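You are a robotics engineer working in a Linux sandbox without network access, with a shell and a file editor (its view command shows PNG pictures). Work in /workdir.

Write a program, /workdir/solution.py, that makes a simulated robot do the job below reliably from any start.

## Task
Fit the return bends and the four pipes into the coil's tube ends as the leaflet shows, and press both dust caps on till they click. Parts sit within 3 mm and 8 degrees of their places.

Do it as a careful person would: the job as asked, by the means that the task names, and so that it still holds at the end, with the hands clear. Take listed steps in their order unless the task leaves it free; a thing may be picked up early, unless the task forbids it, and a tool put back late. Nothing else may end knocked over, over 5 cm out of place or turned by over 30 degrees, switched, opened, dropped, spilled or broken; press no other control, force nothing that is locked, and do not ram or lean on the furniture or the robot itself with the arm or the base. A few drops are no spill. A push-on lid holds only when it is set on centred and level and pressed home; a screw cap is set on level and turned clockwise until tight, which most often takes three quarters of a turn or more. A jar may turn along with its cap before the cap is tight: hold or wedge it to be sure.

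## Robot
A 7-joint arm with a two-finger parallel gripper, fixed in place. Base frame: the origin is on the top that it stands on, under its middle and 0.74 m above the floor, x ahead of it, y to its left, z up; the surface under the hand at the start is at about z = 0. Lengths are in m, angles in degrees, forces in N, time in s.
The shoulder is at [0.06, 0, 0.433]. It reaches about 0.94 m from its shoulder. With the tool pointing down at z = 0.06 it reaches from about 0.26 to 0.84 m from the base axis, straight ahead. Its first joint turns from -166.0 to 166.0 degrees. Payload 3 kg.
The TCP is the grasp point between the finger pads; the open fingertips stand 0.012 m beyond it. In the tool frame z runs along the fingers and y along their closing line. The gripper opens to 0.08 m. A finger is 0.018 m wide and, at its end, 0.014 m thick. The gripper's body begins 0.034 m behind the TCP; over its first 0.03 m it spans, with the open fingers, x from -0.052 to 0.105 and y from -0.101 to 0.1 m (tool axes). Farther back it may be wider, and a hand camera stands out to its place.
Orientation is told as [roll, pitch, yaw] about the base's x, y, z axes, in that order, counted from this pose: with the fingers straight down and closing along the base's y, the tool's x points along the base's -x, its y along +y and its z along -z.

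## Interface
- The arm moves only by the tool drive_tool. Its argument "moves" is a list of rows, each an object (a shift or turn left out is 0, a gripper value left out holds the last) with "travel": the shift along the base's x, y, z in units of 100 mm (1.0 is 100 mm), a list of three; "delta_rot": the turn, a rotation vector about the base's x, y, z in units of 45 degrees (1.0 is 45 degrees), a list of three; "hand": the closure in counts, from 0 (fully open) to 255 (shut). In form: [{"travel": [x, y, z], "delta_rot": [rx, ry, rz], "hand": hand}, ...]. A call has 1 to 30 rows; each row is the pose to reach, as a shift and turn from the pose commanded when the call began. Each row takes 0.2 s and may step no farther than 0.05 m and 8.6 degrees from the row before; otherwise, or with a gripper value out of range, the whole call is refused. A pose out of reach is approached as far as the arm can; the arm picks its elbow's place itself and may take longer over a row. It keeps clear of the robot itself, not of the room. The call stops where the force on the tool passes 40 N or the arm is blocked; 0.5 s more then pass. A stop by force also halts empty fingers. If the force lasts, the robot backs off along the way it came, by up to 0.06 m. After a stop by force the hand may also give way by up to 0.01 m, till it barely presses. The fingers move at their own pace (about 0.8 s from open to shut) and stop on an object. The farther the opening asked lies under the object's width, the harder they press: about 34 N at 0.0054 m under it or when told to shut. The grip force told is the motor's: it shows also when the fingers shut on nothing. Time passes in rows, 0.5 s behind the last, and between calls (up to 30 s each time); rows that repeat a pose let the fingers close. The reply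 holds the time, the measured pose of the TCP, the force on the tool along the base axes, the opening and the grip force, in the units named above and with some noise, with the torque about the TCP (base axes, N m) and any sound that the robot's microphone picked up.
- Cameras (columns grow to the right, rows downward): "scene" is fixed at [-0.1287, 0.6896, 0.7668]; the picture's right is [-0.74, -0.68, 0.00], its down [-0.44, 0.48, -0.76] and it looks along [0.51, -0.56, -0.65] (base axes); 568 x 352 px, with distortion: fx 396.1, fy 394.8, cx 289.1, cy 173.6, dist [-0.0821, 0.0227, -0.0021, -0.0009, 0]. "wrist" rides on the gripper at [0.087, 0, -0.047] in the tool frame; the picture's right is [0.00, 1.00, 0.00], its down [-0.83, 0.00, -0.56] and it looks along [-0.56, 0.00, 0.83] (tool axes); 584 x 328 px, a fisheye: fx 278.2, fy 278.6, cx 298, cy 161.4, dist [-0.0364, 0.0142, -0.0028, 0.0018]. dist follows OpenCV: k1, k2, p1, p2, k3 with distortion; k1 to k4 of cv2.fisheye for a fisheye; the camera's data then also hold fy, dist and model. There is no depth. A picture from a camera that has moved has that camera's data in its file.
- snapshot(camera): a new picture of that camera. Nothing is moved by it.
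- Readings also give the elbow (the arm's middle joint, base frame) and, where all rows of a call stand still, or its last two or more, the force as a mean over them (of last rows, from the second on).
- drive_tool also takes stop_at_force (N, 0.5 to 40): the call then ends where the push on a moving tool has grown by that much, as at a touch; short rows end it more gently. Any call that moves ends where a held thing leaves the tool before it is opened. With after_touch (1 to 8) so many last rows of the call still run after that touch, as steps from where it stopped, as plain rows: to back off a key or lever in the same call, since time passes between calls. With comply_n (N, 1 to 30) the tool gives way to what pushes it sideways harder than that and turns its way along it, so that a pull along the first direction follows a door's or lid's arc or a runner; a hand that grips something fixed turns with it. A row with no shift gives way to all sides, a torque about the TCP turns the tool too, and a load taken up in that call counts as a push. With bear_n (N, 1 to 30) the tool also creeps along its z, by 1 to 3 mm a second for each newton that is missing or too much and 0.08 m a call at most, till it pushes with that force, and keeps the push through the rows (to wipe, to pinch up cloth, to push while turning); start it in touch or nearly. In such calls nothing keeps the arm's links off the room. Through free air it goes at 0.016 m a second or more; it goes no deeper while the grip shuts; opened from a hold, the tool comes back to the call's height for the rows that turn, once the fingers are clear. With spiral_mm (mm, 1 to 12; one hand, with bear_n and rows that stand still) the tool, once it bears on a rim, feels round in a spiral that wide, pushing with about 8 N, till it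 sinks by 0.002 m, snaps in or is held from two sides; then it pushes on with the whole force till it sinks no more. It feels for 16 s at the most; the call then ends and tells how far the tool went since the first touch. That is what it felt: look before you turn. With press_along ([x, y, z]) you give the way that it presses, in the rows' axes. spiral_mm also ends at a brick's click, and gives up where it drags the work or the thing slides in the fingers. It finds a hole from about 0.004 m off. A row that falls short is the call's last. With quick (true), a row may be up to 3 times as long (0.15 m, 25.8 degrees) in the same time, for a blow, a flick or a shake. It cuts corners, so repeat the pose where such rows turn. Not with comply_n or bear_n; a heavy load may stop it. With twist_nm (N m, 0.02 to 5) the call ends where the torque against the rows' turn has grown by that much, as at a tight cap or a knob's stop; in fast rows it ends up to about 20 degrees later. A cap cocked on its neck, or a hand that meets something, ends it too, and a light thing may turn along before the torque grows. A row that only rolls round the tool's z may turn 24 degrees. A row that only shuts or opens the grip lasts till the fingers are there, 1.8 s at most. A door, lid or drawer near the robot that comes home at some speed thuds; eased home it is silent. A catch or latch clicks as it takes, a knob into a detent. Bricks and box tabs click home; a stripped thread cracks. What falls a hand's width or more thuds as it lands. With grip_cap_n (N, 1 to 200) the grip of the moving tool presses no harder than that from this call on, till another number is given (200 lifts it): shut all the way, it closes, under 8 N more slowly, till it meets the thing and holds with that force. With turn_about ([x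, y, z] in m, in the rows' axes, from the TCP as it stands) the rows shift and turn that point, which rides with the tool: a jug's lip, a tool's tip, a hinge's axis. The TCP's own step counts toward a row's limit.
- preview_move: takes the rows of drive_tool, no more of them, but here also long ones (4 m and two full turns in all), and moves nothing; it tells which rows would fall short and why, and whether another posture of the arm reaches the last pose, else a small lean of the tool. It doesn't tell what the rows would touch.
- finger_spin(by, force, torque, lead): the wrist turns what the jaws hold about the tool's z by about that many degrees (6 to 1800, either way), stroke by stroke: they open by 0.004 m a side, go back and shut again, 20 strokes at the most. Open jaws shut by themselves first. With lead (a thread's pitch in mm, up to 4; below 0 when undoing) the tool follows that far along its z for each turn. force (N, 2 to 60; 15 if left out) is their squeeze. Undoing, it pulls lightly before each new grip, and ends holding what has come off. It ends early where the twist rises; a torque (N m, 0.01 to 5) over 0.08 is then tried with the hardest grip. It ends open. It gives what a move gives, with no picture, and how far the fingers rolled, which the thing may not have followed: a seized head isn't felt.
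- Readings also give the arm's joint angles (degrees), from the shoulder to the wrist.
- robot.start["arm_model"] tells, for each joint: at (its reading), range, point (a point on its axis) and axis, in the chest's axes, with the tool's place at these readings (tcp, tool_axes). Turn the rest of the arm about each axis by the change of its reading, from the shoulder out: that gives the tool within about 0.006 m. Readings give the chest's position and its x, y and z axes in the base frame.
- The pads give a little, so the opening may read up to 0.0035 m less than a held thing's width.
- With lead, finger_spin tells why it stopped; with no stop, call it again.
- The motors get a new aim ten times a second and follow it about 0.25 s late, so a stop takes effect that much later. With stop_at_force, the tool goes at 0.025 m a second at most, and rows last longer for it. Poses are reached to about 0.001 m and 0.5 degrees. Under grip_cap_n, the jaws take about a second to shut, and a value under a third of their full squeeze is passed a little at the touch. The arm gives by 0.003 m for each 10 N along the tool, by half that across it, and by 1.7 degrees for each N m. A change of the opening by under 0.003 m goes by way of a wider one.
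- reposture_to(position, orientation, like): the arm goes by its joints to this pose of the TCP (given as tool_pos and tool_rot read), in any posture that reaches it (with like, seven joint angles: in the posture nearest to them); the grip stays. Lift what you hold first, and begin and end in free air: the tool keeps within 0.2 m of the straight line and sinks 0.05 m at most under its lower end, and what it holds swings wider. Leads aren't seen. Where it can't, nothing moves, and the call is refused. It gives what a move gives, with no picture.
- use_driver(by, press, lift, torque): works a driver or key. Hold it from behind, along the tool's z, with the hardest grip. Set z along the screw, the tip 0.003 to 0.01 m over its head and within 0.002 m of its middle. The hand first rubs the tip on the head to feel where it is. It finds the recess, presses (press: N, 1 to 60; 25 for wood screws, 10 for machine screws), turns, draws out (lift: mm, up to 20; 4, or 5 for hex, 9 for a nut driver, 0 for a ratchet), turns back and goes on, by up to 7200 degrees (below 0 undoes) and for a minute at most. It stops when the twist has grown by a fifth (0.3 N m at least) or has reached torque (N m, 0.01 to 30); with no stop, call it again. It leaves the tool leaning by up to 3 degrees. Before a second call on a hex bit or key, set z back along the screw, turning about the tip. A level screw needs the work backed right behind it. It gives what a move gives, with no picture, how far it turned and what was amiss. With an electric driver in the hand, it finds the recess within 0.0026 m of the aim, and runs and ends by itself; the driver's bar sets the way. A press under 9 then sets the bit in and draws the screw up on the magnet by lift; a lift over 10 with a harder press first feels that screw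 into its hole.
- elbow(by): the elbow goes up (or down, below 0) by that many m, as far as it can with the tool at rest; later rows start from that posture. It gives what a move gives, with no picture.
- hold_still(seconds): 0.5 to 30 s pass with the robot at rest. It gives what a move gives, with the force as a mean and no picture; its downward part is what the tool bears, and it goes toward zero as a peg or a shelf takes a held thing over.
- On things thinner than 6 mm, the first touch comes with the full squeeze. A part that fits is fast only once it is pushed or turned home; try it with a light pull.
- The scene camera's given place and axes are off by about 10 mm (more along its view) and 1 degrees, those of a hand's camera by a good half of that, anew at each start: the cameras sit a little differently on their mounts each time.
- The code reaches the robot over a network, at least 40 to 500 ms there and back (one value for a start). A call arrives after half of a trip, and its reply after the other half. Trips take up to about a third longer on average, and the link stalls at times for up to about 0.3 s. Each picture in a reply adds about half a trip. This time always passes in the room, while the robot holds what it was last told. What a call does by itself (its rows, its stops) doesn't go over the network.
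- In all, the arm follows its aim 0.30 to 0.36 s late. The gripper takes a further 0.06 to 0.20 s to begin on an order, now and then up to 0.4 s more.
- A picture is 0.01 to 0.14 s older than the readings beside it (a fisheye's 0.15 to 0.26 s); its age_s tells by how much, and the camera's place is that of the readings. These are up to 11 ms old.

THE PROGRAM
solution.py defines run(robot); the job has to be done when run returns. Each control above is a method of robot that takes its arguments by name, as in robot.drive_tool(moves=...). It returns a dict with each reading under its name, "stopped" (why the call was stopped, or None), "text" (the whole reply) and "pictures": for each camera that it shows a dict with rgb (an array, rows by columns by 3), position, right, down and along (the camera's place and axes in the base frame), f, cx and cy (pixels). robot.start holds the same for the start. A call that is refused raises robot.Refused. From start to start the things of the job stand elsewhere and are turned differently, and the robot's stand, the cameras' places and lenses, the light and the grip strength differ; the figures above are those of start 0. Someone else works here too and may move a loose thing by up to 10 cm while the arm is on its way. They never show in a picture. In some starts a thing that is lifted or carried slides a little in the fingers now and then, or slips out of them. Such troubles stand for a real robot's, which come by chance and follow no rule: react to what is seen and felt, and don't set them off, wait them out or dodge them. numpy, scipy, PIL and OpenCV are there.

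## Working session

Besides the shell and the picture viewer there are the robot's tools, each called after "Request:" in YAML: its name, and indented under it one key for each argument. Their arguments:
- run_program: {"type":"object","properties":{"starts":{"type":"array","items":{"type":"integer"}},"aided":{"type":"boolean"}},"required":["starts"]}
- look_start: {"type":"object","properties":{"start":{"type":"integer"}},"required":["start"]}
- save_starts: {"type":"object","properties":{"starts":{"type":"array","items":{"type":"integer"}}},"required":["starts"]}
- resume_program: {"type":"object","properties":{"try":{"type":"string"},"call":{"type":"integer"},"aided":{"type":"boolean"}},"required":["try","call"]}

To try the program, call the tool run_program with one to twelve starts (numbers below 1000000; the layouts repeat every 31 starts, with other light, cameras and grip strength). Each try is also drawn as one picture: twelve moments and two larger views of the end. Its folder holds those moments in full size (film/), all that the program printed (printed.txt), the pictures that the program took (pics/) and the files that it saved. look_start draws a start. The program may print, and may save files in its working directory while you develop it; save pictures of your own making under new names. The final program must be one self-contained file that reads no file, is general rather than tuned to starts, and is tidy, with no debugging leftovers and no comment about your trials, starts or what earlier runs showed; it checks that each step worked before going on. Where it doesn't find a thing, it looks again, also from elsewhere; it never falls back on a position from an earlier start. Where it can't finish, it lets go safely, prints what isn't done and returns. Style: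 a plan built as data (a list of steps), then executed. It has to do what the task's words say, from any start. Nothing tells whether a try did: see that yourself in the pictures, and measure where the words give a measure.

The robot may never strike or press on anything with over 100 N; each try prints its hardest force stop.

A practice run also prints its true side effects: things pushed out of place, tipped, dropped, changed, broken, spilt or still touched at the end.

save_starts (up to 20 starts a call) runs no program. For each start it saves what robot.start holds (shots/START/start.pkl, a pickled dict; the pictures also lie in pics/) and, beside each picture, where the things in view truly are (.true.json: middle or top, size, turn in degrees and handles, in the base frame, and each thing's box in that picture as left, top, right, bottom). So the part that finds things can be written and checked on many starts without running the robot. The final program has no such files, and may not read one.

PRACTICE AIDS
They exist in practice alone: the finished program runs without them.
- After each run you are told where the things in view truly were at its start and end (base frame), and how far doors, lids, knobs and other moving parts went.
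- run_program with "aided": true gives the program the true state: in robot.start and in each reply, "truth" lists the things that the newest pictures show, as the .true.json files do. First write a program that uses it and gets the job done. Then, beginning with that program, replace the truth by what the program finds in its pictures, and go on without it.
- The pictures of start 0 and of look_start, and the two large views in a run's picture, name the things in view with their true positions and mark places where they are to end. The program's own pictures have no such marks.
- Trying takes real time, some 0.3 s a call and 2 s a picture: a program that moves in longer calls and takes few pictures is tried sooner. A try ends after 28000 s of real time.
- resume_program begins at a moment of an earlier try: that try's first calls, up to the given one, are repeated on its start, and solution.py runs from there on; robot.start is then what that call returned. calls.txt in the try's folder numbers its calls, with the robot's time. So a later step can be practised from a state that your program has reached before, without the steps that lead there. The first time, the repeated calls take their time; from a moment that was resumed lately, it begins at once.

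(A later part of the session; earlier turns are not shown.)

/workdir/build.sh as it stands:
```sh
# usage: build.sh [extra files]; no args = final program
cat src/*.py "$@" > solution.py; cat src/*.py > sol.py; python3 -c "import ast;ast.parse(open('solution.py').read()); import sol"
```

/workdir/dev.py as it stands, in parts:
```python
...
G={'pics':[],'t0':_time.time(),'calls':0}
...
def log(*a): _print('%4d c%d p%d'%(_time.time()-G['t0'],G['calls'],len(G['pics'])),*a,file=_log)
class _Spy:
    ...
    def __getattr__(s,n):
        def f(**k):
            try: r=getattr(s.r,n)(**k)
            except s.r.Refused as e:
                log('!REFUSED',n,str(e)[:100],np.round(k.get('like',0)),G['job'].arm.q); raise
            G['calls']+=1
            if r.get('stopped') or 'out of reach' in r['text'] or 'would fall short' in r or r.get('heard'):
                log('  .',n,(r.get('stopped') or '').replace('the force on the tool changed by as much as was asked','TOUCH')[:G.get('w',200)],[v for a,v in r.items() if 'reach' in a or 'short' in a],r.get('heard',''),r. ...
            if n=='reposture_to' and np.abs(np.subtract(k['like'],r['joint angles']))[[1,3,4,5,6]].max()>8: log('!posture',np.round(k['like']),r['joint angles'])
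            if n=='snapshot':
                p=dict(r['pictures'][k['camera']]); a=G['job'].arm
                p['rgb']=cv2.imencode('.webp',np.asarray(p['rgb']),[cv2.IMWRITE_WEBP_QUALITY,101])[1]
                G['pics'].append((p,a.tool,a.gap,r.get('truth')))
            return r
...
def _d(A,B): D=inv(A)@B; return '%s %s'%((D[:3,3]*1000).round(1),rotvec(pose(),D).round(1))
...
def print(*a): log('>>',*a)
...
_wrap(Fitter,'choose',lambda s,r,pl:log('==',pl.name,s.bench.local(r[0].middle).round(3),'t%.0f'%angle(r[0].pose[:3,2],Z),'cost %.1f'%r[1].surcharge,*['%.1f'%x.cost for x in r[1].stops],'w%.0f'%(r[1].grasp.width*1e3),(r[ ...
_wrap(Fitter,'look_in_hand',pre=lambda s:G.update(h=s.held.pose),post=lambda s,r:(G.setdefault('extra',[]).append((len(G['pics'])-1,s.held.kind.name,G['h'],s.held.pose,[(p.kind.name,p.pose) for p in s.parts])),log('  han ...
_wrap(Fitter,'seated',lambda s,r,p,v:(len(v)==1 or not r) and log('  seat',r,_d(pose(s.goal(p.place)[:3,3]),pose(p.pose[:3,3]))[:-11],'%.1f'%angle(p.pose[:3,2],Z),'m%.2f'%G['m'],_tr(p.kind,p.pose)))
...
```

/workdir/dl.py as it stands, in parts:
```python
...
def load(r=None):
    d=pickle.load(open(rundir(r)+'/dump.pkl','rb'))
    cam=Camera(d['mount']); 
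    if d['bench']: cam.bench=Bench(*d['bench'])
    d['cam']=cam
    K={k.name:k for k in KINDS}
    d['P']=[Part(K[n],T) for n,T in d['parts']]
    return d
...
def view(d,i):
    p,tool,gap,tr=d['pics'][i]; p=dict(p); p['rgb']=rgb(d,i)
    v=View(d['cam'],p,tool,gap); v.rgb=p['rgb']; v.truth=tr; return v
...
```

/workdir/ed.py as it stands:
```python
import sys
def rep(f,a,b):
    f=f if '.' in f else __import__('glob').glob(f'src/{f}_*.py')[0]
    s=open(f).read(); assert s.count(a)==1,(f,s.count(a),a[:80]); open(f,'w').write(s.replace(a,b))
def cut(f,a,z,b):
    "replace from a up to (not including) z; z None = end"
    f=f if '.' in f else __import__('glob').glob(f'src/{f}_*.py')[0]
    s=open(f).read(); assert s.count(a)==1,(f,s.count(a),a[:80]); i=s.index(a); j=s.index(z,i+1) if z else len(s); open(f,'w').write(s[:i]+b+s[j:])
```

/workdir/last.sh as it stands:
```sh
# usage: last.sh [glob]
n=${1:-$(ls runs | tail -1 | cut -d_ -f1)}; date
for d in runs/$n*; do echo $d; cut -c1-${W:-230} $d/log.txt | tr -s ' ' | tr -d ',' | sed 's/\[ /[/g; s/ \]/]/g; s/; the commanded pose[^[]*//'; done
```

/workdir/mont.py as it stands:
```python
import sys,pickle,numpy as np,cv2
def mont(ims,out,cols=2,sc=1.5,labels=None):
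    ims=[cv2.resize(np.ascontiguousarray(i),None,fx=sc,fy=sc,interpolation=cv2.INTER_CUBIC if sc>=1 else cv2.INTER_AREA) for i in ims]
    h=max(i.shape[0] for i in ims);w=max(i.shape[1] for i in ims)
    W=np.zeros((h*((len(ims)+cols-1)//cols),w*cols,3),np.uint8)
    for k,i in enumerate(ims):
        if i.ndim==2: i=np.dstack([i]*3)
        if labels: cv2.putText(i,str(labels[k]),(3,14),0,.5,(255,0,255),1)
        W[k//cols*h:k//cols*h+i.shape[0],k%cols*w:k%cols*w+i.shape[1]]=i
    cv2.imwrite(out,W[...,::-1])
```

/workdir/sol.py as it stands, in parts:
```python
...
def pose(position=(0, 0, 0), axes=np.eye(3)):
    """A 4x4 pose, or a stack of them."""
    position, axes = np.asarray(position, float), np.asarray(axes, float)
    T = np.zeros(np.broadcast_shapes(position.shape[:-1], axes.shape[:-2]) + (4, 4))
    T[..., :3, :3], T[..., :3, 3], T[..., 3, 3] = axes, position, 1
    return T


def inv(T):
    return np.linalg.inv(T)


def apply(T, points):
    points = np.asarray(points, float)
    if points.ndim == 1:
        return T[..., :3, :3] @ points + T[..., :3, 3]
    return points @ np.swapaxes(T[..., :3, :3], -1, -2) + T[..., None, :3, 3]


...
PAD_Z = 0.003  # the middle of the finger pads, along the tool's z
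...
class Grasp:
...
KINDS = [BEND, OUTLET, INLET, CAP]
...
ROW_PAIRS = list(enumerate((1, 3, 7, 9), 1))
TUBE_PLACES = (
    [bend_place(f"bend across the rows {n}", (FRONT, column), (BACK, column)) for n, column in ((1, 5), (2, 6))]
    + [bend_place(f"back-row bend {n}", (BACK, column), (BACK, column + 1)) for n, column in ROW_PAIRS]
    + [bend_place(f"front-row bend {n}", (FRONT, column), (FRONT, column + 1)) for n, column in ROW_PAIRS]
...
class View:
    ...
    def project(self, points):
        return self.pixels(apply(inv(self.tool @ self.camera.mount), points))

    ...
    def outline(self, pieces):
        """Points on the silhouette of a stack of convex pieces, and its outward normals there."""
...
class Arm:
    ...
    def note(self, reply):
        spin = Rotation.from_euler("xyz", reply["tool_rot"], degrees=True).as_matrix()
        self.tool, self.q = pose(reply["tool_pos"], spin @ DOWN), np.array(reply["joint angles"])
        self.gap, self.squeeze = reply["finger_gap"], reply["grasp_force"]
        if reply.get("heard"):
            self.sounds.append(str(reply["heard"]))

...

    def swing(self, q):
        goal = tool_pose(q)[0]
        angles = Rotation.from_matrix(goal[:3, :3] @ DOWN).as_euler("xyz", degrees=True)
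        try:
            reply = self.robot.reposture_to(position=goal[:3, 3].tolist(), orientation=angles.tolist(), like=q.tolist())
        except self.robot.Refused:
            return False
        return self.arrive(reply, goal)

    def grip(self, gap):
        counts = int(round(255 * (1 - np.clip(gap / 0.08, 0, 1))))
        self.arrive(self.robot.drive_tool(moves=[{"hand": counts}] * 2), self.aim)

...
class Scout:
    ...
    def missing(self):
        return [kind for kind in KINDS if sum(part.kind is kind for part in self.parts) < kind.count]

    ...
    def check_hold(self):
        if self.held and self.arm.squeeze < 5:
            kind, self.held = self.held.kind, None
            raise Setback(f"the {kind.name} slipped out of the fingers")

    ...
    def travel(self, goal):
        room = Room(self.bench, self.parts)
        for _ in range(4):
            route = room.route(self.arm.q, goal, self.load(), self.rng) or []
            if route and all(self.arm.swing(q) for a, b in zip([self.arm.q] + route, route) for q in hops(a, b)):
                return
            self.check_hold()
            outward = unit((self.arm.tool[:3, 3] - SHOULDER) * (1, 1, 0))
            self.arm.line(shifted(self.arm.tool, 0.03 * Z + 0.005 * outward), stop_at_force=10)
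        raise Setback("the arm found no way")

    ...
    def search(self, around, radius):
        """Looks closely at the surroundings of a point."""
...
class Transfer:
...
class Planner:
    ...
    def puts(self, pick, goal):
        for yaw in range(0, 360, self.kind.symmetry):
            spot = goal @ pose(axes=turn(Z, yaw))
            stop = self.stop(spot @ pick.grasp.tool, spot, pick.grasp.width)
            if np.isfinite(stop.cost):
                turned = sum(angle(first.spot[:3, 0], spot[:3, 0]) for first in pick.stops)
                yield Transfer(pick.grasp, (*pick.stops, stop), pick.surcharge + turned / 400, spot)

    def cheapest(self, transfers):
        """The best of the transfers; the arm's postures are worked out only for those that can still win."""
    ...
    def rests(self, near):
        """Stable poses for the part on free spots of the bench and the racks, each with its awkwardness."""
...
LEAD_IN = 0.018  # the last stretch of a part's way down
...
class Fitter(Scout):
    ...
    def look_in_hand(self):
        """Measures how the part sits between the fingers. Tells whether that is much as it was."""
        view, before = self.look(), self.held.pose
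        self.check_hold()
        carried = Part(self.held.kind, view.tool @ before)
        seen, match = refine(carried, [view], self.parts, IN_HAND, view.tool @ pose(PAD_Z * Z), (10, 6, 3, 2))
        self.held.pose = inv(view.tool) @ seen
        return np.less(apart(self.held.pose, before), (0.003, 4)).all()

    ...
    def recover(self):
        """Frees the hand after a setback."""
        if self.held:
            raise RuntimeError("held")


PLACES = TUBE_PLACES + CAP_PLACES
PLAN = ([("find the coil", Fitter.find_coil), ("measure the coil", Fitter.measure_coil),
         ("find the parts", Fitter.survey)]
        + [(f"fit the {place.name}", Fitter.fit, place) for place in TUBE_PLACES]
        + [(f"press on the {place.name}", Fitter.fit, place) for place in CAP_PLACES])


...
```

Request:
run_program:
  starts: [0]
  aided: true

```text
start 0: the program ran to its end; ended at 285 s after 150 calls; force stops 0; side effects: rb bend9 is still touched; picture: runs/013_start0/film.png
truly, at the start (base frame, m): thin inlet pipe middle [0.35, 0.43, 0.044], turned -90.0 degrees; outlet pipe middle [0.4, 0.43, 0.039], turned -90.0 degrees; thin inlet pipe middle [0.35, -0.33, 0.044], turned -90.0 degrees; outlet pipe middle [0.4, -0.33, 0.039], turned -90.0 degrees; return bend middle [0.445, 0.182, 0.022], turned 167.0 degrees; return bend middle [0.248, -0.372, 0.022], turned -41.0 degrees; return bend middle [0.272, 0.425, 0.022], turned 19.0 degrees; return bend middle [0.418, -0.113, 0.022], turned 14.0 degrees; return bend middle [0.186, 0.33, 0.022], turned -67.0 degrees; return bend middle [0.34, -0.427, 0.022], turned 51.0 degrees; return bend middle [0.457, 0.044, 0.022], turned 36.0 degrees; return bend middle [0.469, -0.036, 0.022],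 turned -138.0 degrees; return bend middle [0.355, 0.139, 0.027], turned 21.0 degrees; return bend middle [0.404, -0.442, 0.022], turned -96.0 degrees; dust cap middle [0.41, 0.259, 0.008], turned -19.0 degrees; circuit chart middle [0.607, 0.324, 0.133], turned -92.0 degrees
truly, at the end (base frame, m): thin inlet pipe middle [0.35, 0.43, 0.044], turned -90.0 degrees; outlet pipe middle [0.4, 0.43, 0.039], turned -90.0 degrees; return bend middle [0.445, 0.182, 0.022], turned 167.0 degrees; return bend middle [0.248, -0.372, 0.022], turned -41.0 degrees; return bend middle [0.272, 0.425, 0.022], turned 19.0 degrees; return bend middle [0.418, -0.113, 0.022], turned 14.0 degrees; return bend middle [0.186, 0.33, 0.022], turned -67.0 degrees; return bend middle [0.3, 0.066, 0.084], turned 150.0 degrees; return bend middle [0.457, 0.044, 0.022], turned 36.0 degrees; return bend middle [0.469, -0.036, 0.022], turned -138.0 degrees; return bend middle [0.3, 0.034, 0.084], turned -30.0 degrees; return bend middle [0.314, -0.086, 0.144], turned -91.0 degrees; dust cap middle [0.41, 0.259, 0.008], turned -19.0 degrees; dust cap middle [0.145, -0.193, 0.008], turned 18.0 degrees; leaflet middle [0.61, -0.194, 0.133], turned -91.0 degrees
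CRASH RuntimeError: held
```

```bash
cd /workdir && sh last.sh
```

```text
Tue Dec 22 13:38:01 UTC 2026
runs/013_start0
 83 c58 p17 == bend across the rows 1 [0.055 0.089 0.027] t14 cost 0.9 0.5 1.5 w12 [-1. 0. 40.] tilt15 
 101 c70 p18 !route 3 [13.9 23.1 10.1 143.0 -5.4 43.1 8.9] [114.6 77.5 -80.4 167.1 90.9 89.6 -21.6]
 110 c75 p19 hand [0.8 0.1 -0.7] [0.4 -0.9 0.] m0.67 ERR [-0.5 0.5 0.7] yaw 0 tilt 1/1
 117 c80 p19 . drive_tool stopped in row 11: TOUCH[] [-0.5 0.7 0.9] 
 122 c85 p20 seat True [-1. 0.4 0.3] 1.1 m0.89 ERR [-0.6 0.6 0.5] yaw -0 tilt 1/0
 126 c85 p20 == bend across the rows 2 [0.041 -0.477 0.023] t0 cost 0.9 1.3 0.5 w44 [0. 1. 26.] tilt30 
 145 c98 p22 hand [0.5 0. -0.2] [-0.2 -0.6 0.] m0.82 ERR [0.3 0.4 0.3] yaw -0 tilt 1/0
 153 c104 p22 . drive_tool stopped in row 12: TOUCH[] [0.4 -0.2 0.9] 
 157 c109 p23 seat True [0.2 0.9 -0.1] 1.2 m0.88 ERR [0.5 0.4 0.2] yaw 0 tilt 1/0
 161 c109 p23 == back-row bend 1 [0.104 -0.492 0.023] t0 cost 1.1 0.2 0.4 w12 [-1. 0. 40.] tilt30 
 176 c121 p25 hand [0.2 0.1 -1.5] [0.6 -4.3 0.] m0.67 ERR [-0.4 -0.7 1.6] yaw -0 tilt 4/0
 179 c124 p26 hand [-0.3 0.1 1.5] [-0.4 -0.8 -0.6] m0.90 ERR [0.2 1. -0.4] yaw 1 tilt 1/5
 184 c128 p26 . drive_tool stopped in row 5: TOUCH[] [0.1 0.6 1.1] 
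 188 c132 p27 hand [-0.3 -0. 0.2] [-0.3 0.8 -0.2] m0.87 ERR [0.2 0.9 0.] yaw 1 tilt 1/6
 195 c138 p27 . drive_tool stopped in row 5: TOUCH[] [0.3 -0.4 0.2] 
 200 c142 p28 hand [-0.5 0. 0.3] [-0.2 1.2 -0.1] m0.86 ERR [-0.4 1.3 -0.2] yaw 1 tilt 1/4
 208 c149 p28 . drive_tool stopped in row 5: TOUCH[] [0.5 -0.8 1.1] 
 210 c150 p28 >> back-row bend 1: the return bend does not go down all the way
 210 c150 p28 !CRASH 1454 in fit 1467 in try_fit 1439 in put 1540 in run 1489 in run 1457 in fit 1476 in recover RuntimeError: held
 210 c150 p28 end cpu 35
```

```bash
cd /workdir && cat > hv.py <<'E'
from dl import *
from mont import mont
K={k.name:k for k in KINDS}
def crop(v,c,items,h=80,s=3):
    u=v.project(c); M=np.array([[s,0,s*(h-u[0])],[0,s,s*(h-u[1])]]); im=cv2.warpAffine(v.rgb,M,(2*h*s,2*h*s),flags=cv2.INTER_CUBIC)
    for pcs,col in items:
        for p in v.project(v.outline(pcs)[0]): cv2.circle(im,tuple(int(round(x)) for x in M@[*p,1]),1,col,-1)
    return im
if __name__=='__main__':
    d=load(sys.argv[1]); ims=[]
    for i,k,a,b,oth in d['extra']:
        if str(i) in sys.argv[2:]:
            v=view(d,i); k=K[k]; ims.append(crop(v,apply(v.tool@a,k.middle),[(apply(v.tool@a,k.pieces),(0,255,0)),(apply(v.tool@b,k.pieces),(0,120,255))]))
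    mont(ims,'pics/m.png',3,1)
E
python3 hv.py 13 18 21 24
```

```text
(no output)
```

View /workdir/pics/m.png

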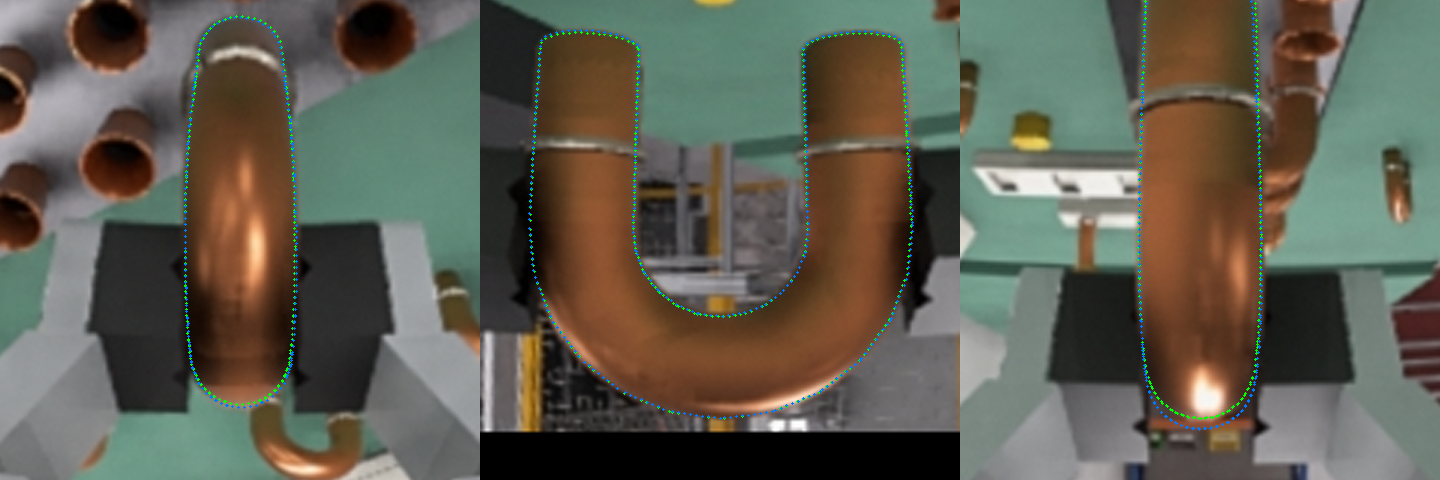

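```bash
cd /workdir && python3 - <<'E'
from ed import *
rep('i','''        self.held.pose = inv(view.tool) @ seen
''','')
rep('i','''            self.check_hold()
            if arm.tool[2, 3] - tool[2, 3] < 0.003:''','''            if 0.003 < arm.tool[2, 3] - tool[2, 3] < LEAD_IN:
                arm.feel_in(force)
            self.check_hold()
            if arm.tool[2, 3] - tool[2, 3] < 0.003:''')
rep('f','''    def swing(self''','''    def feel_in(self, force):
        """Presses down, feeling round in a spiral for the hole."""
        reply = self.robot.drive_tool(moves=[{}] * 4, bear_n=force, spiral_mm=5, press_along=[0, 0, -1])
        self.note(reply)
        self.aim = self.tool

    def swing(self''')
cut('i','''        if self.held:
            raise RuntimeError''','\n\nPLACES =','''        if self.held:
            planner = self.planner(self.held.kind, self.parts)
            hold = Transfer(Grasp(inv(self.held.pose), self.grasp.width, 0), surcharge=0)
            down = planner.cheapest(put for awkwardness, rest in planner.rests(self.arm.tool[:3, 3])
                                    for put in planner.puts(hold, rest) if not awkwardness)
            self.put(down.goal, 3)
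        elif self.missing():
            self.arm.grip(0.08)
            self.search(self.arm.tool[:3, 3], 0.18)
''')
rep('dev.py',"            if n=='reposture_to' and","            if 'spiral_mm' in k: log('  spiral',{a:v for a,v in r.items() if a not in('text','pictures','chest axes','chest position','elbow','joint angles','torque','truth')})\n            if n=='reposture_to' and")
rep('dev.py',"            if r.get('stopped') or","            if (r.get('stopped') and not ('asked' in r['stopped'] and 'row 1' in r['stopped'] and 'row 1:' not in r['stopped'])) or")
rep('dev.py',"log('  hand',_d(pose(PAD_Z*Z),s.held.pose@inv(G['h'])@pose(PAD_Z*Z)),","log('  hand','' if s.held.pose is G['h'] else _d(pose(PAD_Z*Z),s.held.pose@inv(G['h'])@pose(PAD_Z*Z)),")
E
sh build.sh dev.py
```

```text
(no output)
```

Request:
run_program:
  starts: [0,3,16,20]
  aided: true

```text
start 0: the program ran to its end; ended at 736 s after 354 calls; force stops 0; side effects: rb bend2 is still touched; picture: runs/014_start0/film.png
truly, at the start (base frame, m): thin inlet pipe middle [0.35, 0.43, 0.044], turned -90.0 degrees; outlet pipe middle [0.4, 0.43, 0.039], turned -90.0 degrees; thin inlet pipe middle [0.35, -0.33, 0.044], turned -90.0 degrees; outlet pipe middle [0.4, -0.33, 0.039], turned -90.0 degrees; return bend middle [0.445, 0.182, 0.022], turned 167.0 degrees; return bend middle [0.248, -0.372, 0.022], turned -41.0 degrees; return bend middle [0.272, 0.425, 0.022], turned 19.0 degrees; return bend middle [0.418, -0.113, 0.022], turned 14.0 degrees; return bend middle [0.186, 0.33, 0.022], turned -67.0 degrees; return bend middle [0.34, -0.427, 0.022], turned 51.0 degrees; return bend middle [0.457, 0.044, 0.022], turned 36.0 degrees; return bend middle [0.469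, -0.036, 0.022], turned -138.0 degrees; return bend middle [0.355, 0.139, 0.027], turned 21.0 degrees; return bend middle [0.404, -0.442, 0.022], turned -96.0 degrees; dust cap middle [0.41, 0.259, 0.008], turned -19.0 degrees; circuit chart middle [0.607, 0.324, 0.133], turned -92.0 degrees
truly, at the end (base frame, m): thin inlet pipe middle [0.35, 0.43, 0.044], turned -90.0 degrees; outlet pipe middle [0.4, 0.43, 0.039], turned -90.0 degrees; thin inlet pipe middle [0.35, -0.33, 0.044], turned -90.0 degrees; outlet pipe middle [0.4, -0.33, 0.039], turned -90.0 degrees; return bend middle [0.286, -0.006, 0.084], turned -90.0 degrees; return bend middle [0.214, 0.457, 0.064], turned 135.0 degrees; return bend middle [0.286, -0.069, 0.084], turned -89.0 degrees; return bend middle [0.314, -0.085, 0.084], turned -90.0 degrees; dust cap middle [0.41, 0.259, 0.008], turned -19.0 degrees; circuit chart middle [0.607, 0.324, 0.133], turned -92.0 degrees
CRASH ValueError: matmul: Input operand 0 does not have enough dimensions (has 0, gufunc core with signature (n?,k),(k,m?)->(n?,m?) requires 1)

start 3: the program ran to its end; ended at 201 s after 119 calls; force stops 5, the hardest at 40 N; side effects: none; picture: runs/014_start3/film.png
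truly, at the start (base frame, m): thin inlet pipe middle [0.693, 0.198, 0.044], turned -135.0 degrees; outlet pipe middle [0.728, 0.162, 0.039], turned -135.0 degrees; thin inlet pipe middle [0.155, -0.339, 0.044], turned -135.0 degrees; outlet pipe middle [0.191, -0.375, 0.039], turned -135.0 degrees; return bend middle [0.345, 0.202, 0.022], turned 101.0 degrees; return bend middle [0.187, -0.181, 0.022], turned -60.0 degrees; return bend middle [0.559, 0.424, 0.022], turned -124.0 degrees; return bend middle [0.397, -0.183, 0.022], turned 86.0 degrees; return bend middle [0.66, 0.37, 0.022], turned 54.0 degrees; return bend middle [0.071, -0.239, 0.022], turned 17.0 degrees; return bend middle [0.502, -0.094, 0.022], turned -8.0 degrees; return bend middle [0.3, -0.246, 0.022], turned 86.0 degrees; return bend middle [0.464, 0.248, 0.022], turned 26.0 degrees; return bend middle [0.373, -0.245, 0.022], turned 133.0 degrees; dust cap middle [0.548, 0.295, 0.008], turned -91.0 degrees; circuit chart middle [0.743, -0.062, 0.133], turned -138.0 degrees
truly, at the end (base frame, m): thin inlet pipe middle [0.693, 0.198, 0.044], turned -135.0 degrees; outlet pipe middle [0.728, 0.162, 0.039], turned -135.0 degrees; thin inlet pipe middle [0.155, -0.339, 0.044], turned -135.0 degrees; outlet pipe middle [0.191, -0.375, 0.039], turned -135.0 degrees; return bend middle [0.345, 0.202, 0.022], turned 101.0 degrees; return bend middle [0.187, -0.181, 0.022], turned -60.0 degrees; return bend middle [0.559, 0.424, 0.022], turned -124.0 degrees; return bend middle [0.397, -0.183, 0.022], turned 86.0 degrees; return bend middle [0.66, 0.37, 0.022], turned 54.0 degrees; return bend middle [0.071, -0.239, 0.022], turned 17.0 degrees; return bend middle [0.502, -0.094, 0.022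], turned -8.0 degrees; return bend middle [0.3, -0.246, 0.022], turned 86.0 degrees; return bend middle [0.464, 0.248, 0.022], turned 26.0 degrees; return bend middle [0.373, -0.245, 0.022], turned 133.0 degrees; dust cap middle [0.548, 0.295, 0.008], turned -91.0 degrees; leaflet middle [0.417, -0.406, 0.133], turned -137.0 degrees
CRASH <run_path>.Setback: it did not work out

start 16: the program ran to its end; ended at 780 s after 456 calls; force stops 0; side effects: none; picture: runs/014_start16/film.png
truly, at the start (base frame, m): thin inlet pipe middle [0.622, 0.127, 0.044], turned -135.0 degrees; outlet pipe middle [0.658, 0.092, 0.039], turned -135.0 degrees; thin inlet pipe middle [0.085, -0.41, 0.044], turned -135.0 degrees; outlet pipe middle [0.12, -0.446, 0.039], turned -135.0 degrees; return bend middle [0.26, 0.136, 0.022], turned 118.0 degrees; return bend middle [0.175, -0.31, 0.022], turned 120.0 degrees; return bend middle [0.426, 0.175, 0.022], turned 135.0 degrees; return bend middle [0.113, -0.543, 0.022], turned 57.0 degrees; return bend middle [0.373, 0.038, 0.027], turned -44.0 degrees; return bend middle [0.323, -0.272, 0.022], turned -116.0 degrees; return bend middle [0.734, 0.125, 0.022], turned 3.0 degrees; return bend middle [0.255, -0.32, 0.022], turned 54.0 degrees; return bend middle [0.49, -0.079, 0.022], turned -104.0 degrees; return bend middle [0.008, -0.211, 0.022], turned -44.0 degrees; dust cap middle [0.532, 0.253, 0.008], turned -15.0 degrees; dust cap middle [0.047, -0.462, 0.008], turned 11.0 degrees
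truly, at the end (base frame, m): thin inlet pipe middle [0.622, 0.127, 0.044], turned -135.0 degrees; outlet pipe middle [0.658, 0.092, 0.039], turned -135.0 degrees; thin inlet pipe middle [0.085, -0.41, 0.044], turned -135.0 degrees; outlet pipe middle [0.12, -0.446, 0.039], turned -135.0 degrees; return bend middle [-0.038, -0.465, 0.022], turned -45.0 degrees; return bend middle [0.523, 0.103, 0.036], turned -136.0 degrees; return bend middle [0.426, 0.175, 0.022], turned 135.0 degrees; return bend middle [0.113, -0.543, 0.022], turned 57.0 degrees; return bend middle [0.42, -0.219, 0.006], turned 90.0 degrees; return bend middle [0.233, -0.211, 0.084], turned -135.0 degrees; return bend middle [0.277, -0.166, 0.084], turned -135.0 degrees; return bend middle [0.522, -0.079, 0.022], turned 135.0 degrees; return bend middle [0.329, -0.095, 0.084], turned -75.0 degrees; return bend middle [0.307, -0.117, 0.084], turned -75.0 degrees; dust cap middle [0.532, 0.253, 0.008], turned -15.0 degrees; dust cap middle [0.047, -0.462, 0.008], turned 11.0 degrees
CRASH <run_path>.Setback: it did not work out

start 20: the program ran to its end; ended at 1098 s after 602 calls; force stops 3, the hardest at 40 N; side effects: none; picture: runs/014_start20/film.png
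truly, at the start (base frame, m): thin inlet pipe middle [0.02, 0.3, 0.044], turned 0.0 degrees; outlet pipe middle [0.02, 0.35, 0.039], turned 0.0 degrees; thin inlet pipe middle [0.78, 0.3, 0.044], turned 0.0 degrees; outlet pipe middle [0.78, 0.35, 0.039], turned 0.0 degrees; return bend middle [0.265, 0.348, 0.022], turned -3.0 degrees; return bend middle [0.553, 0.377, 0.022], turned 122.0 degrees; return bend middle [0.401, 0.165, 0.022], turned -30.0 degrees; return bend middle [0.404, 0.369, 0.022], turned 135.0 degrees; return bend middle [0.269, 0.132, 0.022], turned -107.0 degrees; return bend middle [0.843, 0.122, 0.022], turned 122.0 degrees; return bend middle [0.218, 0.115, 0.022], turned -141.0 degrees; return bend middle [0.47, 0.353, 0.022], turned -26.0 degrees; return bend middle [0.216, 0.395, 0.022], turned -9.0 degrees; return bend middle [0.869, 0.193, 0.022], turned 170.0 degrees; dust cap middle [-0.082, 0.368, 0.008], turned -162.0 degrees; dust cap middle [0.573, 0.108, 0.008], turned 2.0 degrees
truly, at the end (base frame, m): thin inlet pipe middle [0.567, 0.236, 0.1], turned 172.0 degrees; outlet pipe middle [0.233, 0.264, 0.095], turned -120.0 degrees; thin inlet pipe middle [0.217, 0.236, 0.1], turned -176.0 degrees; outlet pipe middle [0.583, 0.264, 0.095], turned -121.0 degrees; return bend middle [0.344, 0.264, 0.084], turned 0.0 degrees; return bend middle [0.281, 0.264, 0.084], turned 180.0 degrees; return bend middle [0.471, 0.264, 0.084], turned 0.0 degrees; return bend middle [0.456, 0.236, 0.084], turned 180.0 degrees; return bend middle [0.384, 0.25, 0.084], turned -120.0 degrees; return bend middle [0.265, 0.236, 0.084], turned 0.0 degrees; return bend middle [0.416, 0.25, 0.084], turned -120.0 degrees; return bend middle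 [0.329, 0.236, 0.084], turned 180.0 degrees; return bend middle [0.519, 0.236, 0.084], turned 0.0 degrees; return bend middle [0.535, 0.264, 0.084], turned 0.0 degrees; dust cap middle [0.233, 0.264, 0.124], turned -135.0 degrees; dust cap middle [0.583, 0.264, 0.124], turned 23.0 degrees
```

```bash
cd /workdir
cat > brief.py <<'E'
# condensed log: hides unremarkable lines
import sys,re,glob,os,numpy as np
n=sys.argv[1] if len(sys.argv)>1 else sorted(os.listdir('runs'))[-1].split('_')[0]
os.system('date')
for d in sorted(glob.glob(f'runs/{n}*')):
    print('##',d); head=None
    for l in open(d+'/log.txt'):
        l=re.sub(r'\s+',' ',l).replace(',','').replace('[ ','[').replace(' ]',']').strip(); l=re.sub(r'; the commanded pose[^\[]*','',l)[:int(os.environ.get('W',260))]
        l=l.split(' ',1)[-1]
        if '==' in l and 'DETOUR' not in l: head=l; continue
        m=re.search(r'ERR \[(.*?)\] yaw (\S+) tilt (\d+)/(\d+)',l)
        fine=not m or (np.linalg.norm([float(x) for x in m[1].split()])<1.7 and abs(int(m[3])-int(m[4]))<3)
        if fine and (' hand m' in l or 'seat True' in l) : continue
        if ' snap ' in l or '!route 3' in l or '!posture' in l: continue
        if head and 'DETOUR' not in l: print(head)
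        head=None; print(l)
E
python3 brief.py
```

```text
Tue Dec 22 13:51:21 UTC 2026
## runs/014_start0
c57 p17 == bend across the rows 1 [0.055 0.089 0.027] t14 cost 0.9 0.5 1.5 w12 [-1. 0. 40.] tilt15
c73 p19 hand m0.76 ERR [-1.1 1.4 1.3] yaw 1 tilt 0/1
c76 p19 . drive_tool stopped in row 7: TOUCH[] [-1.1 1.3 0.3]
c77 p19 . drive_tool stopped in row 4: it sank and bears again or is held from two sides[] [-0.1 -0.4 1.3] [107.5 73.1 -67.4 163.6 100.5 81.1 -24.5]
c77 p19 spiral {'stopped': 'stopped in row 4: it sank and bears again or is held from two sides[0.2998 0.0344 0.1044] 'tool_rot': [0.1 15.0 -29.7] 'contact_force': [-0.1 -0.4 1.3] 'mean force': [-1.51 2.18 5.86] 'finger_gap': 0.012 'grasp_force': 25.2 "joi
c184 p32 == back-row bend 4 [0.118 -0.163 0.023] t0 cost 0.9 0.2 0.1 w12 [-1. 0. 40.] tilt15
c205 p34 . drive_tool stopped in row 4: TOUCH[] [-0.7 -0.3 0.4]
c206 p34 . drive_tool stopped in row 4: it sank and bears again or is held from two sides[] [0.4 0.9 1.1] [53.2 18.6 -19.1 161.3 -35.2 12.0 -20.0]
c206 p34 spiral {'stopped': 'stopped in row 4: it sank and bears again or is held from two sides[0.3135 0.1668 0.1056] 'tool_rot': [-0.2 15.6 89.8] 'contact_force': [0.4 0.9 1.1] 'mean force': [0.01 -1.3 6.58] 'finger_gap': 0.0121 'grasp_force': 34.3 "join
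c233 p38 == front-row bend 2 [-0.028 0.375 0.023] t0 cost 1.9 0.3 3.6 w12 [-15. 0. 36.] tilt0
c245 p39 . reposture_to the held thing left the tool[] thud [0.6 0.5 -0.4] [-21.4 9.8 39.8 156.6 76.5 -3.0 0.6]
c245 p39 >> front-row bend 2: the return bend slipped out of the fingers
c256 p42 search [0.449 0.0552 0.1926] 0.18 missing []
c256 p42 == front-row bend 2 [-0.052 -0.422 0.023] t0 cost 1.7 0.2 3.7 w12 [-15. 0. 36.] tilt0
c271 p44 hand m0.73 ERR [0.4 -0.7 1.3] yaw -0 tilt 0/4
c302 p48 == front-row bend 4 [0.164 0.209 0.006] t90 cost 37.7 2.9 0.2 w53 [-3. 8. 19.] tilt90 DETOUR [-0.08 0.38 0.01]
c320 p50 == front-row bend 4 [-0.082 0.405 0.006] t90 cost 37.1 0.1 0.0 w44 [0. 8. 16.] tilt90 DETOUR [-0.1 0.39 0.01]
c333 p52 hand m0.88 ERR [-0.3 0.1 1.9] yaw 0 tilt 90/90
c337 p52 spiral {'stopped': None 'time_s': 677.6 'tool_pos': [0.2097 0.4526 0.0173] 'tool_rot': [-0.1 0.0 45.0] 'contact_force': [-1.3 -2.2 3.4] 'mean force': [0.07 -0.23 2.8] 'finger_gap': 0.0432 'grasp_force': 32.6 "joints allow a turn about the tool's z
c341 p53 hand m0.86 ERR [-0.6 -0.2 1.6] yaw 0 tilt 90/90
c345 p53 spiral {'stopped': None 'time_s': 706.0 'tool_pos': [0.2101 0.4527 0.0174] 'tool_rot': [-0.1 0.0 45.1] 'contact_force': [-1.1 -1.2 3.9] 'mean force': [0.04 -0.26 2.95] 'finger_gap': 0.0432 'grasp_force': 32.1 "joints allow a turn about the tool's 
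c349 p54 hand m0.82 ERR [-0.6 0.2 2.6] yaw 0 tilt 90/90
c353 p54 spiral {'stopped': None 'time_s': 734.3 'tool_pos': [0.2103 0.4526 0.0186] 'tool_rot': [0.0 0.0 45.1] 'contact_force': [-0.5 0.4 0.5] 'mean force': [-0.1 -0.05 2.84] 'finger_gap': 0.0425 'grasp_force': 32.2 "joints allow a turn about the tool's z 
c354 p54 >> front-row bend 4: the return bend does not go down all the way
c354 p54 !CRASH 1461 in fit 1474 in try_fit 1446 in put 1555 in run 1503 in run 1464 in fit 1487 in recover 1431 in put 1419 in carry 1283 in cheapest 1274 in puts ValueError: matmul: Input operand 0 does not have enough dimensions (has 0 gufunc core with 
c354 p54 end cpu 55
## runs/014_start16
c59 p17 == bend across the rows 1 [-0.145 -0.294 0.023] t0 cost 3.1 0.6 0.2 w12 [-2. 0. 40.] tilt45
c74 p19 hand m0.79 ERR [0.8 -3.4 0.6] yaw -1 tilt 0/1
c81 p19 . drive_tool stopped in row 7: TOUCH[] [0.2 0.6 0.9]
c82 p19 . drive_tool stopped in row 4: it sank and bears again or is held from two sides[] [1.0 -0.2 1.0] [-43.9 25.3 5.0 148.7 30.8 48.9 6.7]
c82 p19 spiral {'stopped': 'stopped in row 4: it sank and bears again or is held from two sides[0.3086 -0.1228 0.1027] 'tool_rot': [0.3 45.0 -74.7] 'contact_force': [1.0 -0.2 1.0] 'mean force': [-0.2 -0.28 6.66] 'finger_gap': 0.012 'grasp_force': 29.8 "joi
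c87 p20 == bend across the rows 2 [0.102 0.141 0.023] t0 cost 0.5 0.1 0.1 w44 [-0. -1. 26.] tilt20
c104 p22 . drive_tool stopped in row 7: TOUCH[] [-1.0 -0.2 0.0]
c105 p22 . drive_tool stopped in row 4: it sank and bears again or is held from two sides[] [-0.3 0.0 0.1] [-5.9 21.6 -10.8 159.4 -21.7 17.7 -9.9]
c105 p22 spiral {'stopped': 'stopped in row 4: it sank and bears again or is held from two sides[0.3309 -0.0942 0.0886] 'tool_rot': [0.0 20.1 15.1] 'contact_force': [-0.3 0.0 0.1] 'mean force': [-1.94 0.5 5.36] 'finger_gap': 0.0435 'grasp_force': 30.2 "joi
c136 p26 == back-row bend 2 [-0.064 0.14 0.027] t17 cost 0.6 0.5 1.2 w12 [0. 0. 40.] tilt0
c149 p27 . reposture_to the held thing left the tool[] thud [1.1 1.5 -0.8] [27.6 12.7 -51.4 149.5 32.9 -9.9 -83.9]
c149 p27 >> back-row bend 2: the return bend slipped out of the fingers
c160 p30 search [0.4984 -0.2835 0.2878] 0.18 missing []
c160 p30 == back-row bend 2 [0.13 0.457 0.023] t0 cost 0.5 0.5 1.2 w12 [0. 0. 40.] tilt0
c177 p32 hand m0.69 ERR [-0.5 -0.5 2.2] yaw -0 tilt 0/1
c189 p33 seat False [0.1 0.7 -3.1] 2.2 m0.85 ERR [1.2 0.9 -2.5] yaw -0 tilt 2/0
c205 p38 search [0.2782 -0.1651 0.0824] 0.08 missing []
c205 p38 == back-row bend 2 [0.014 -0.071 0.084] t0 cost 0.4 1.2 1.3 w12 [0. 0. 40.] tilt0
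c220 p40 hand m0.79 ERR [1.1 1.3 -1.2] yaw -0 tilt 0/2
c227 p40 . drive_tool stopped in row 6: TOUCH[] [0.6 1.0 -0.3]
c228 p40 . drive_tool stopped in row 4: it sank and bears again or is held from two sides[] [0.2 -0.6 0.3] [44.4 39.6 -53.3 161.3 104.0 31.4 27.6]
c228 p40 spiral {'stopped': 'stopped in row 4: it sank and bears again or is held from two sides[0.2787 -0.1658 0.1018] 'tool_rot': [0.7 0.2 -135.0] 'contact_force': [0.2 -0.6 0.3] 'mean force': [0.3 0.52 6.44] 'finger_gap': 0.012 'grasp_force': 30.1 "join
c233 p41 seat False [-0.4 -0.5 -3.2] 1.2 m0.82 ERR [-0.3 -1.2 -2.6] yaw -0 tilt 1/0
c249 p46 search [0.2766 -0.1672 0.0824] 0.08 missing ['return bend']
c249 p46 == back-row bend 2 [0.043 -0.246 0.023] t0 cost 0.6 0.2 1.2 w12 [0. 0. 40.] tilt0
c261 p47 !route None [-69.5 21.1 -0.5 163.3 -1.1 -4.0 -8.6] [65.6 28.8 -78.6 169.0 81.1 28.5 43.7]
c269 p48 . drive_tool stopped in row 3: TOUCH[] [0.0 -1.3 0.2]
c274 p49 . drive_tool stopped in row 3: TOUCH[] [-0.1 -0.5 -0.2]
c279 p50 . drive_tool stopped in row 3: TOUCH[] [-1.1 -0.5 2.0]
c280 p50 >> back-row bend 2: the return bend does not go down all the way
c285 p51 hand m0.83 ERR [0.2 0.4 -2.2] yaw -0 tilt 0/2
c295 p51 == back-row bend 2 [-0.213 0.13 0.023] t0 cost 1.3 0.2 1.4 w44 [-0. -3. 30.] tilt30
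c310 p53 . drive_tool stopped in row 3: TOUCH[] [0.2 -0.5 0.4]
c314 p54 hand m0.72 ERR [-0.8 0.4 -0.1] yaw -0 tilt 0/3
c315 p54 . drive_tool stopped in row 3: TOUCH[] [0.6 -0.3 3.2]
c319 p55 hand m0.69 ERR [0. 0.8 -0.2] yaw -0 tilt 0/3
c320 p55 . drive_tool stopped in row 3: TOUCH[] [-0.1 0.3 0.9]
c321 p55 >> back-row bend 2: the return bend does not go down all the way
c325 p56 hand m0.66 ERR [-0.1 -0. -0.6] yaw -0 tilt 0/4
c335 p56 == back-row bend 2 [0.107 -0.196 0.023] t0 cost 0.4 0.1 1.4 w12 [0. 0. 40.] tilt0
c353 p58 . drive_tool stopped in row 3: TOUCH[] [-0.3 1.1 -0.9]
c358 p59 . drive_tool stopped in row 3: TOUCH[] [0.2 0.5 2.7]
c363 p60 . drive_tool stopped in row 3: TOUCH[] [-0.1 -0.2 1.1]
c364 p60 >> back-row bend 2: the return bend does not go down all the way
c378 p61 == back-row bend 2 [0.126 0.168 0.023] t0 cost 0.6 0.0 1.2 w12 [0. 0. 40.] tilt0
c389 p62 !route None [-4.2 29.7 -3.3 139.0 8.3 11.6 30.0] [65.3 29.9 -78.0 168.8 82.1 29.4 43.1]
c398 p63 . drive_tool stopped in row 3: TOUCH[] [0.1 -0.6 1.1]
c402 p64 hand m0.79 ERR [0.9 -0.1 0.2] yaw 0 tilt 0/3
c403 p64 . drive_tool stopped in row 3: TOUCH[] [-1.4 -0.7 2.2]
c407 p65 hand m0.74 ERR [1.1 -0.5 -0.6] yaw 0 tilt 0/4
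c408 p65 . drive_tool stopped in row 3: TOUCH[] [-0.3 -0.4 0.2]
c409 p65 >> back-row bend 2: the return bend does not go down all the way
c409 p65 !route None [64.3 27.0 -77.5 169.0 80.2 26.7 44.2] [-5.1 29.5 -2.9 138.9 7.2 11.6 30.3]
c413 p66 hand m0.71 ERR [0.9 1.2 -0.4] yaw -0 tilt 0/5
c420 p66 == back-row bend 2 [0.126 0.168 0.023] t0 cost 0.6 0.0 1.2 w12 [0. 0. 40.] tilt0
c440 p72 search [0.5261 -0.0766 0.0236] 0.14 missing ['return bend']
c440 p72 >> back-row bend 2: the return bend is not where it was
c456 p77 search [0.4622 0.0056 0.1753] 0.18 missing ['return bend']
c456 p77 !CRASH 1555 in run 1503 in run 1465 in fit <run_path>.Setback: it did not work out
c456 p77 end cpu 68
## runs/014_start20
c64 p17 == bend across the rows 1 [-0.135 0.182 0.023] t0 cost 3.3 2.0 0.5 w12 [3. -0. 44.] tilt30
c77 p19 hand m0.79 ERR [0.2 3.6 -0.6] yaw -1 tilt 0/4
c80 p19 . drive_tool stopped in row 7: TOUCH[] [0.8 0.6 0.6]
c81 p19 . drive_tool stopped in row 4: it sank and bears again or is held from two sides[] [1.3 0.1 0.2] [34.4 33.1 4.2 125.0 -16.1 51.5 -187.7]
c81 p19 spiral {'stopped': 'stopped in row 4: it sank and bears again or is held from two sides[0.4174 0.2565 0.1049] 'tool_rot': [-0.1 -30.0 -120.5] 'contact_force': [1.3 0.1 0.2] 'mean force': [0.45 -0.06 6.29] 'finger_gap': 0.0123 'grasp_force': 20.0 "j
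c86 p20 == bend across the rows 2 [-0.118 0.131 0.023] t0 cost 0.5 2.2 0.2 w44 [0. 0. 30.] tilt0
c94 p21 . drive_tool stopped in row 3: the force on the tool passed its limit at 40 N (the readings are from after the stop)[] [0.2 0.4 0.0] [-24.9 44.2 29.4 153.5 -122.9 23.8 -40.4]
c95 p21 >> bend across the rows 2: the hand did not get to the return bend
c95 p21 == bend across the rows 2 [-0.118 0.131 0.023] t0 cost 0.5 2.0 0.2 w44 [0. 0. 30.] tilt0
c100 p22 . drive_tool stopped in row 3: the force on the tool passed its limit at 40 N (the readings are from after the stop)[] [-0.3 -0.5 0.4] [-25.8 44.5 29.8 153.8 -124.5 24.3 -39.9]
c101 p22 >> bend across the rows 2: the hand did not get to the return bend
c101 p22 == bend across the rows 2 [-0.118 0.131 0.023] t0 cost 0.5 2.0 0.2 w44 [0. 0. 30.] tilt0
c106 p23 . drive_tool stopped in row 3: the force on the tool passed its limit at 40 N (the readings are from after the stop)[] [0.3 0.0 0.2] [-25.8 44.4 30.1 153.9 -124.1 24.5 -40.0]
c107 p23 >> bend across the rows 2: the hand did not get to the return bend
c107 p23 == bend across the rows 2 [-0.118 0.131 0.023] t0 cost 0.5 2.0 0.2 w44 [0. 0. 30.] tilt0
c115 p24 . drive_tool stopped in row 2: TOUCH[] [-0.1 -0.1 -0.7]
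c336 p53 == left outlet pipe [0.1 0.38 0.042] t0 cost 0.6 0.2 0.4 w16 [1. 0. 52.] tilt15
c363 p56 seat False [-0.7 0.3 -3.1] 2.5 m0.83 ERR [-0.3 -0.9 -2.2] yaw -89 tilt 2/0
c378 p61 search [0.2338 0.263 0.0954] 0.08 missing ['thin inlet pipe']
c400 p64 == right inlet pipe [0.05 0.38 0.033] t0 cost 0.7 0.3 1.5 w12 [1. -0. 44.] tilt15
c427 p67 seat False [0.1 -0.9 -3.3] 2.9 m0.97 ERR [-0.1 1.3 -3.] yaw -83 tilt 3/0
c447 p72 search [0.5669 0.2368 0.0861] 0.08 missing ['thin inlet pipe']
c513 p90 == right inlet pipe [-0.014 -0.167 0.087] t1 cost 0.4 1.4 1.4 w12 [-1. 1. 44.] tilt15
c526 p92 hand m0.68 ERR [0.6 0.2 -1.9] yaw -82 tilt 0/1
c583 p99 == left dust cap [0.118 0.482 0.008] t0 cost 0.4 0.5 0.1 w21 [1. -0. 15.] tilt15
c602 p102 end cpu 62
## runs/014_start3
c59 p17 == bend across the rows 1 [-0.039 -0.246 0.023] t0 cost 1.5 2.7 0.7 w12 [3. -0. 44.] tilt30
c66 p18 . drive_tool stopped in row 3: the force on the tool passed its limit at 40 N (the readings are from after the stop)[] [-1.3 0.0 0.4] [-63.2 29.9 4.4 159.1 -4.2 21.1 -174.7]
c67 p18 >> bend across the rows 1: the hand did not get to the return bend
c67 p18 == bend across the rows 1 [-0.04 -0.247 0.023] t0 cost 1.5 2.2 0.2 w12 [3. -0. 44.] tilt30
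c74 p19 . drive_tool stopped in row 3: TOUCH[] [-0.1 -0.2 2.7]
c75 p19 >> bend across the rows 1: the hand did not get to the return bend
c75 p19 == bend across the rows 1 [-0.039 -0.247 0.023] t0 cost 1.5 2.2 0.2 w12 [3. -0. 44.] tilt30
c80 p20 . drive_tool stopped in row 3: the force on the tool passed its limit at 40 N (the readings are from after the stop)[] [-0.2 1.1 0.9] [-64.2 29.9 5.3 158.8 -5.7 21.5 -173.3]
c81 p20 >> bend across the rows 1: the hand did not get to the return bend
c81 p20 == bend across the rows 1 [-0.04 -0.246 0.023] t0 cost 1.5 2.2 0.2 w12 [3. -0. 44.] tilt30
c88 p21 . drive_tool stopped in row 3: the force on the tool passed its limit at 40 N (the readings are from after the stop)[] [0.5 -0.4 0.4] [-63.4 29.9 4.7 158.9 -4.8 21.5 -174.0]
c89 p21 >> bend across the rows 1: the hand did not get to the return bend
c89 p21 == bend across the rows 1 [-0.039 -0.247 0.023] t0 cost 1.5 2.1 0.2 w12 [3. -0. 44.] tilt30
c96 p22 . drive_tool stopped in row 3: the force on the tool passed its limit at 40 N (the readings are from after the stop)[] [-0.3 -0.1 0.2] [-64.2 30.0 5.4 158.7 -5.1 21.5 -173.4]
c97 p22 >> bend across the rows 1: the hand did not get to the return bend
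c97 p22 == bend across the rows 1 [-0.04 -0.247 0.023] t0 cost 1.5 2.2 0.2 w12 [3. -0. 44.] tilt30
c104 p23 . drive_tool stopped in row 3: the force on the tool passed its limit at 40 N (the readings are from after the stop)[] [-0.4 -0.1 0.5] [-63.4 29.8 4.7 159.1 -4.7 21.5 -173.6]
c105 p23 >> bend across the rows 1: the hand did not get to the return bend
c105 p23 == bend across the rows 1 [-0.04 -0.247 0.023] t0 cost 1.5 2.2 0.2 w12 [3. -0. 44.] tilt30
c110 p24 . drive_tool stopped in row 3: TOUCH[] [0.0 -0.3 -0.3]
c111 p24 >> bend across the rows 1: the hand did not get to the return bend
c111 p24 == bend across the rows 1 [-0.039 -0.247 0.023] t0 cost 1.5 2.2 0.2 w12 [3. -0. 44.] tilt30
c118 p25 . drive_tool stopped in row 3: TOUCH[] [0.3 -0.6 -0.7]
c119 p25 >> bend across the rows 1: the hand did not get to the return bend
c119 p25 !CRASH 1555 in run 1503 in run 1465 in fit <run_path>.Setback: it did not work out
c119 p25 end cpu 33
```

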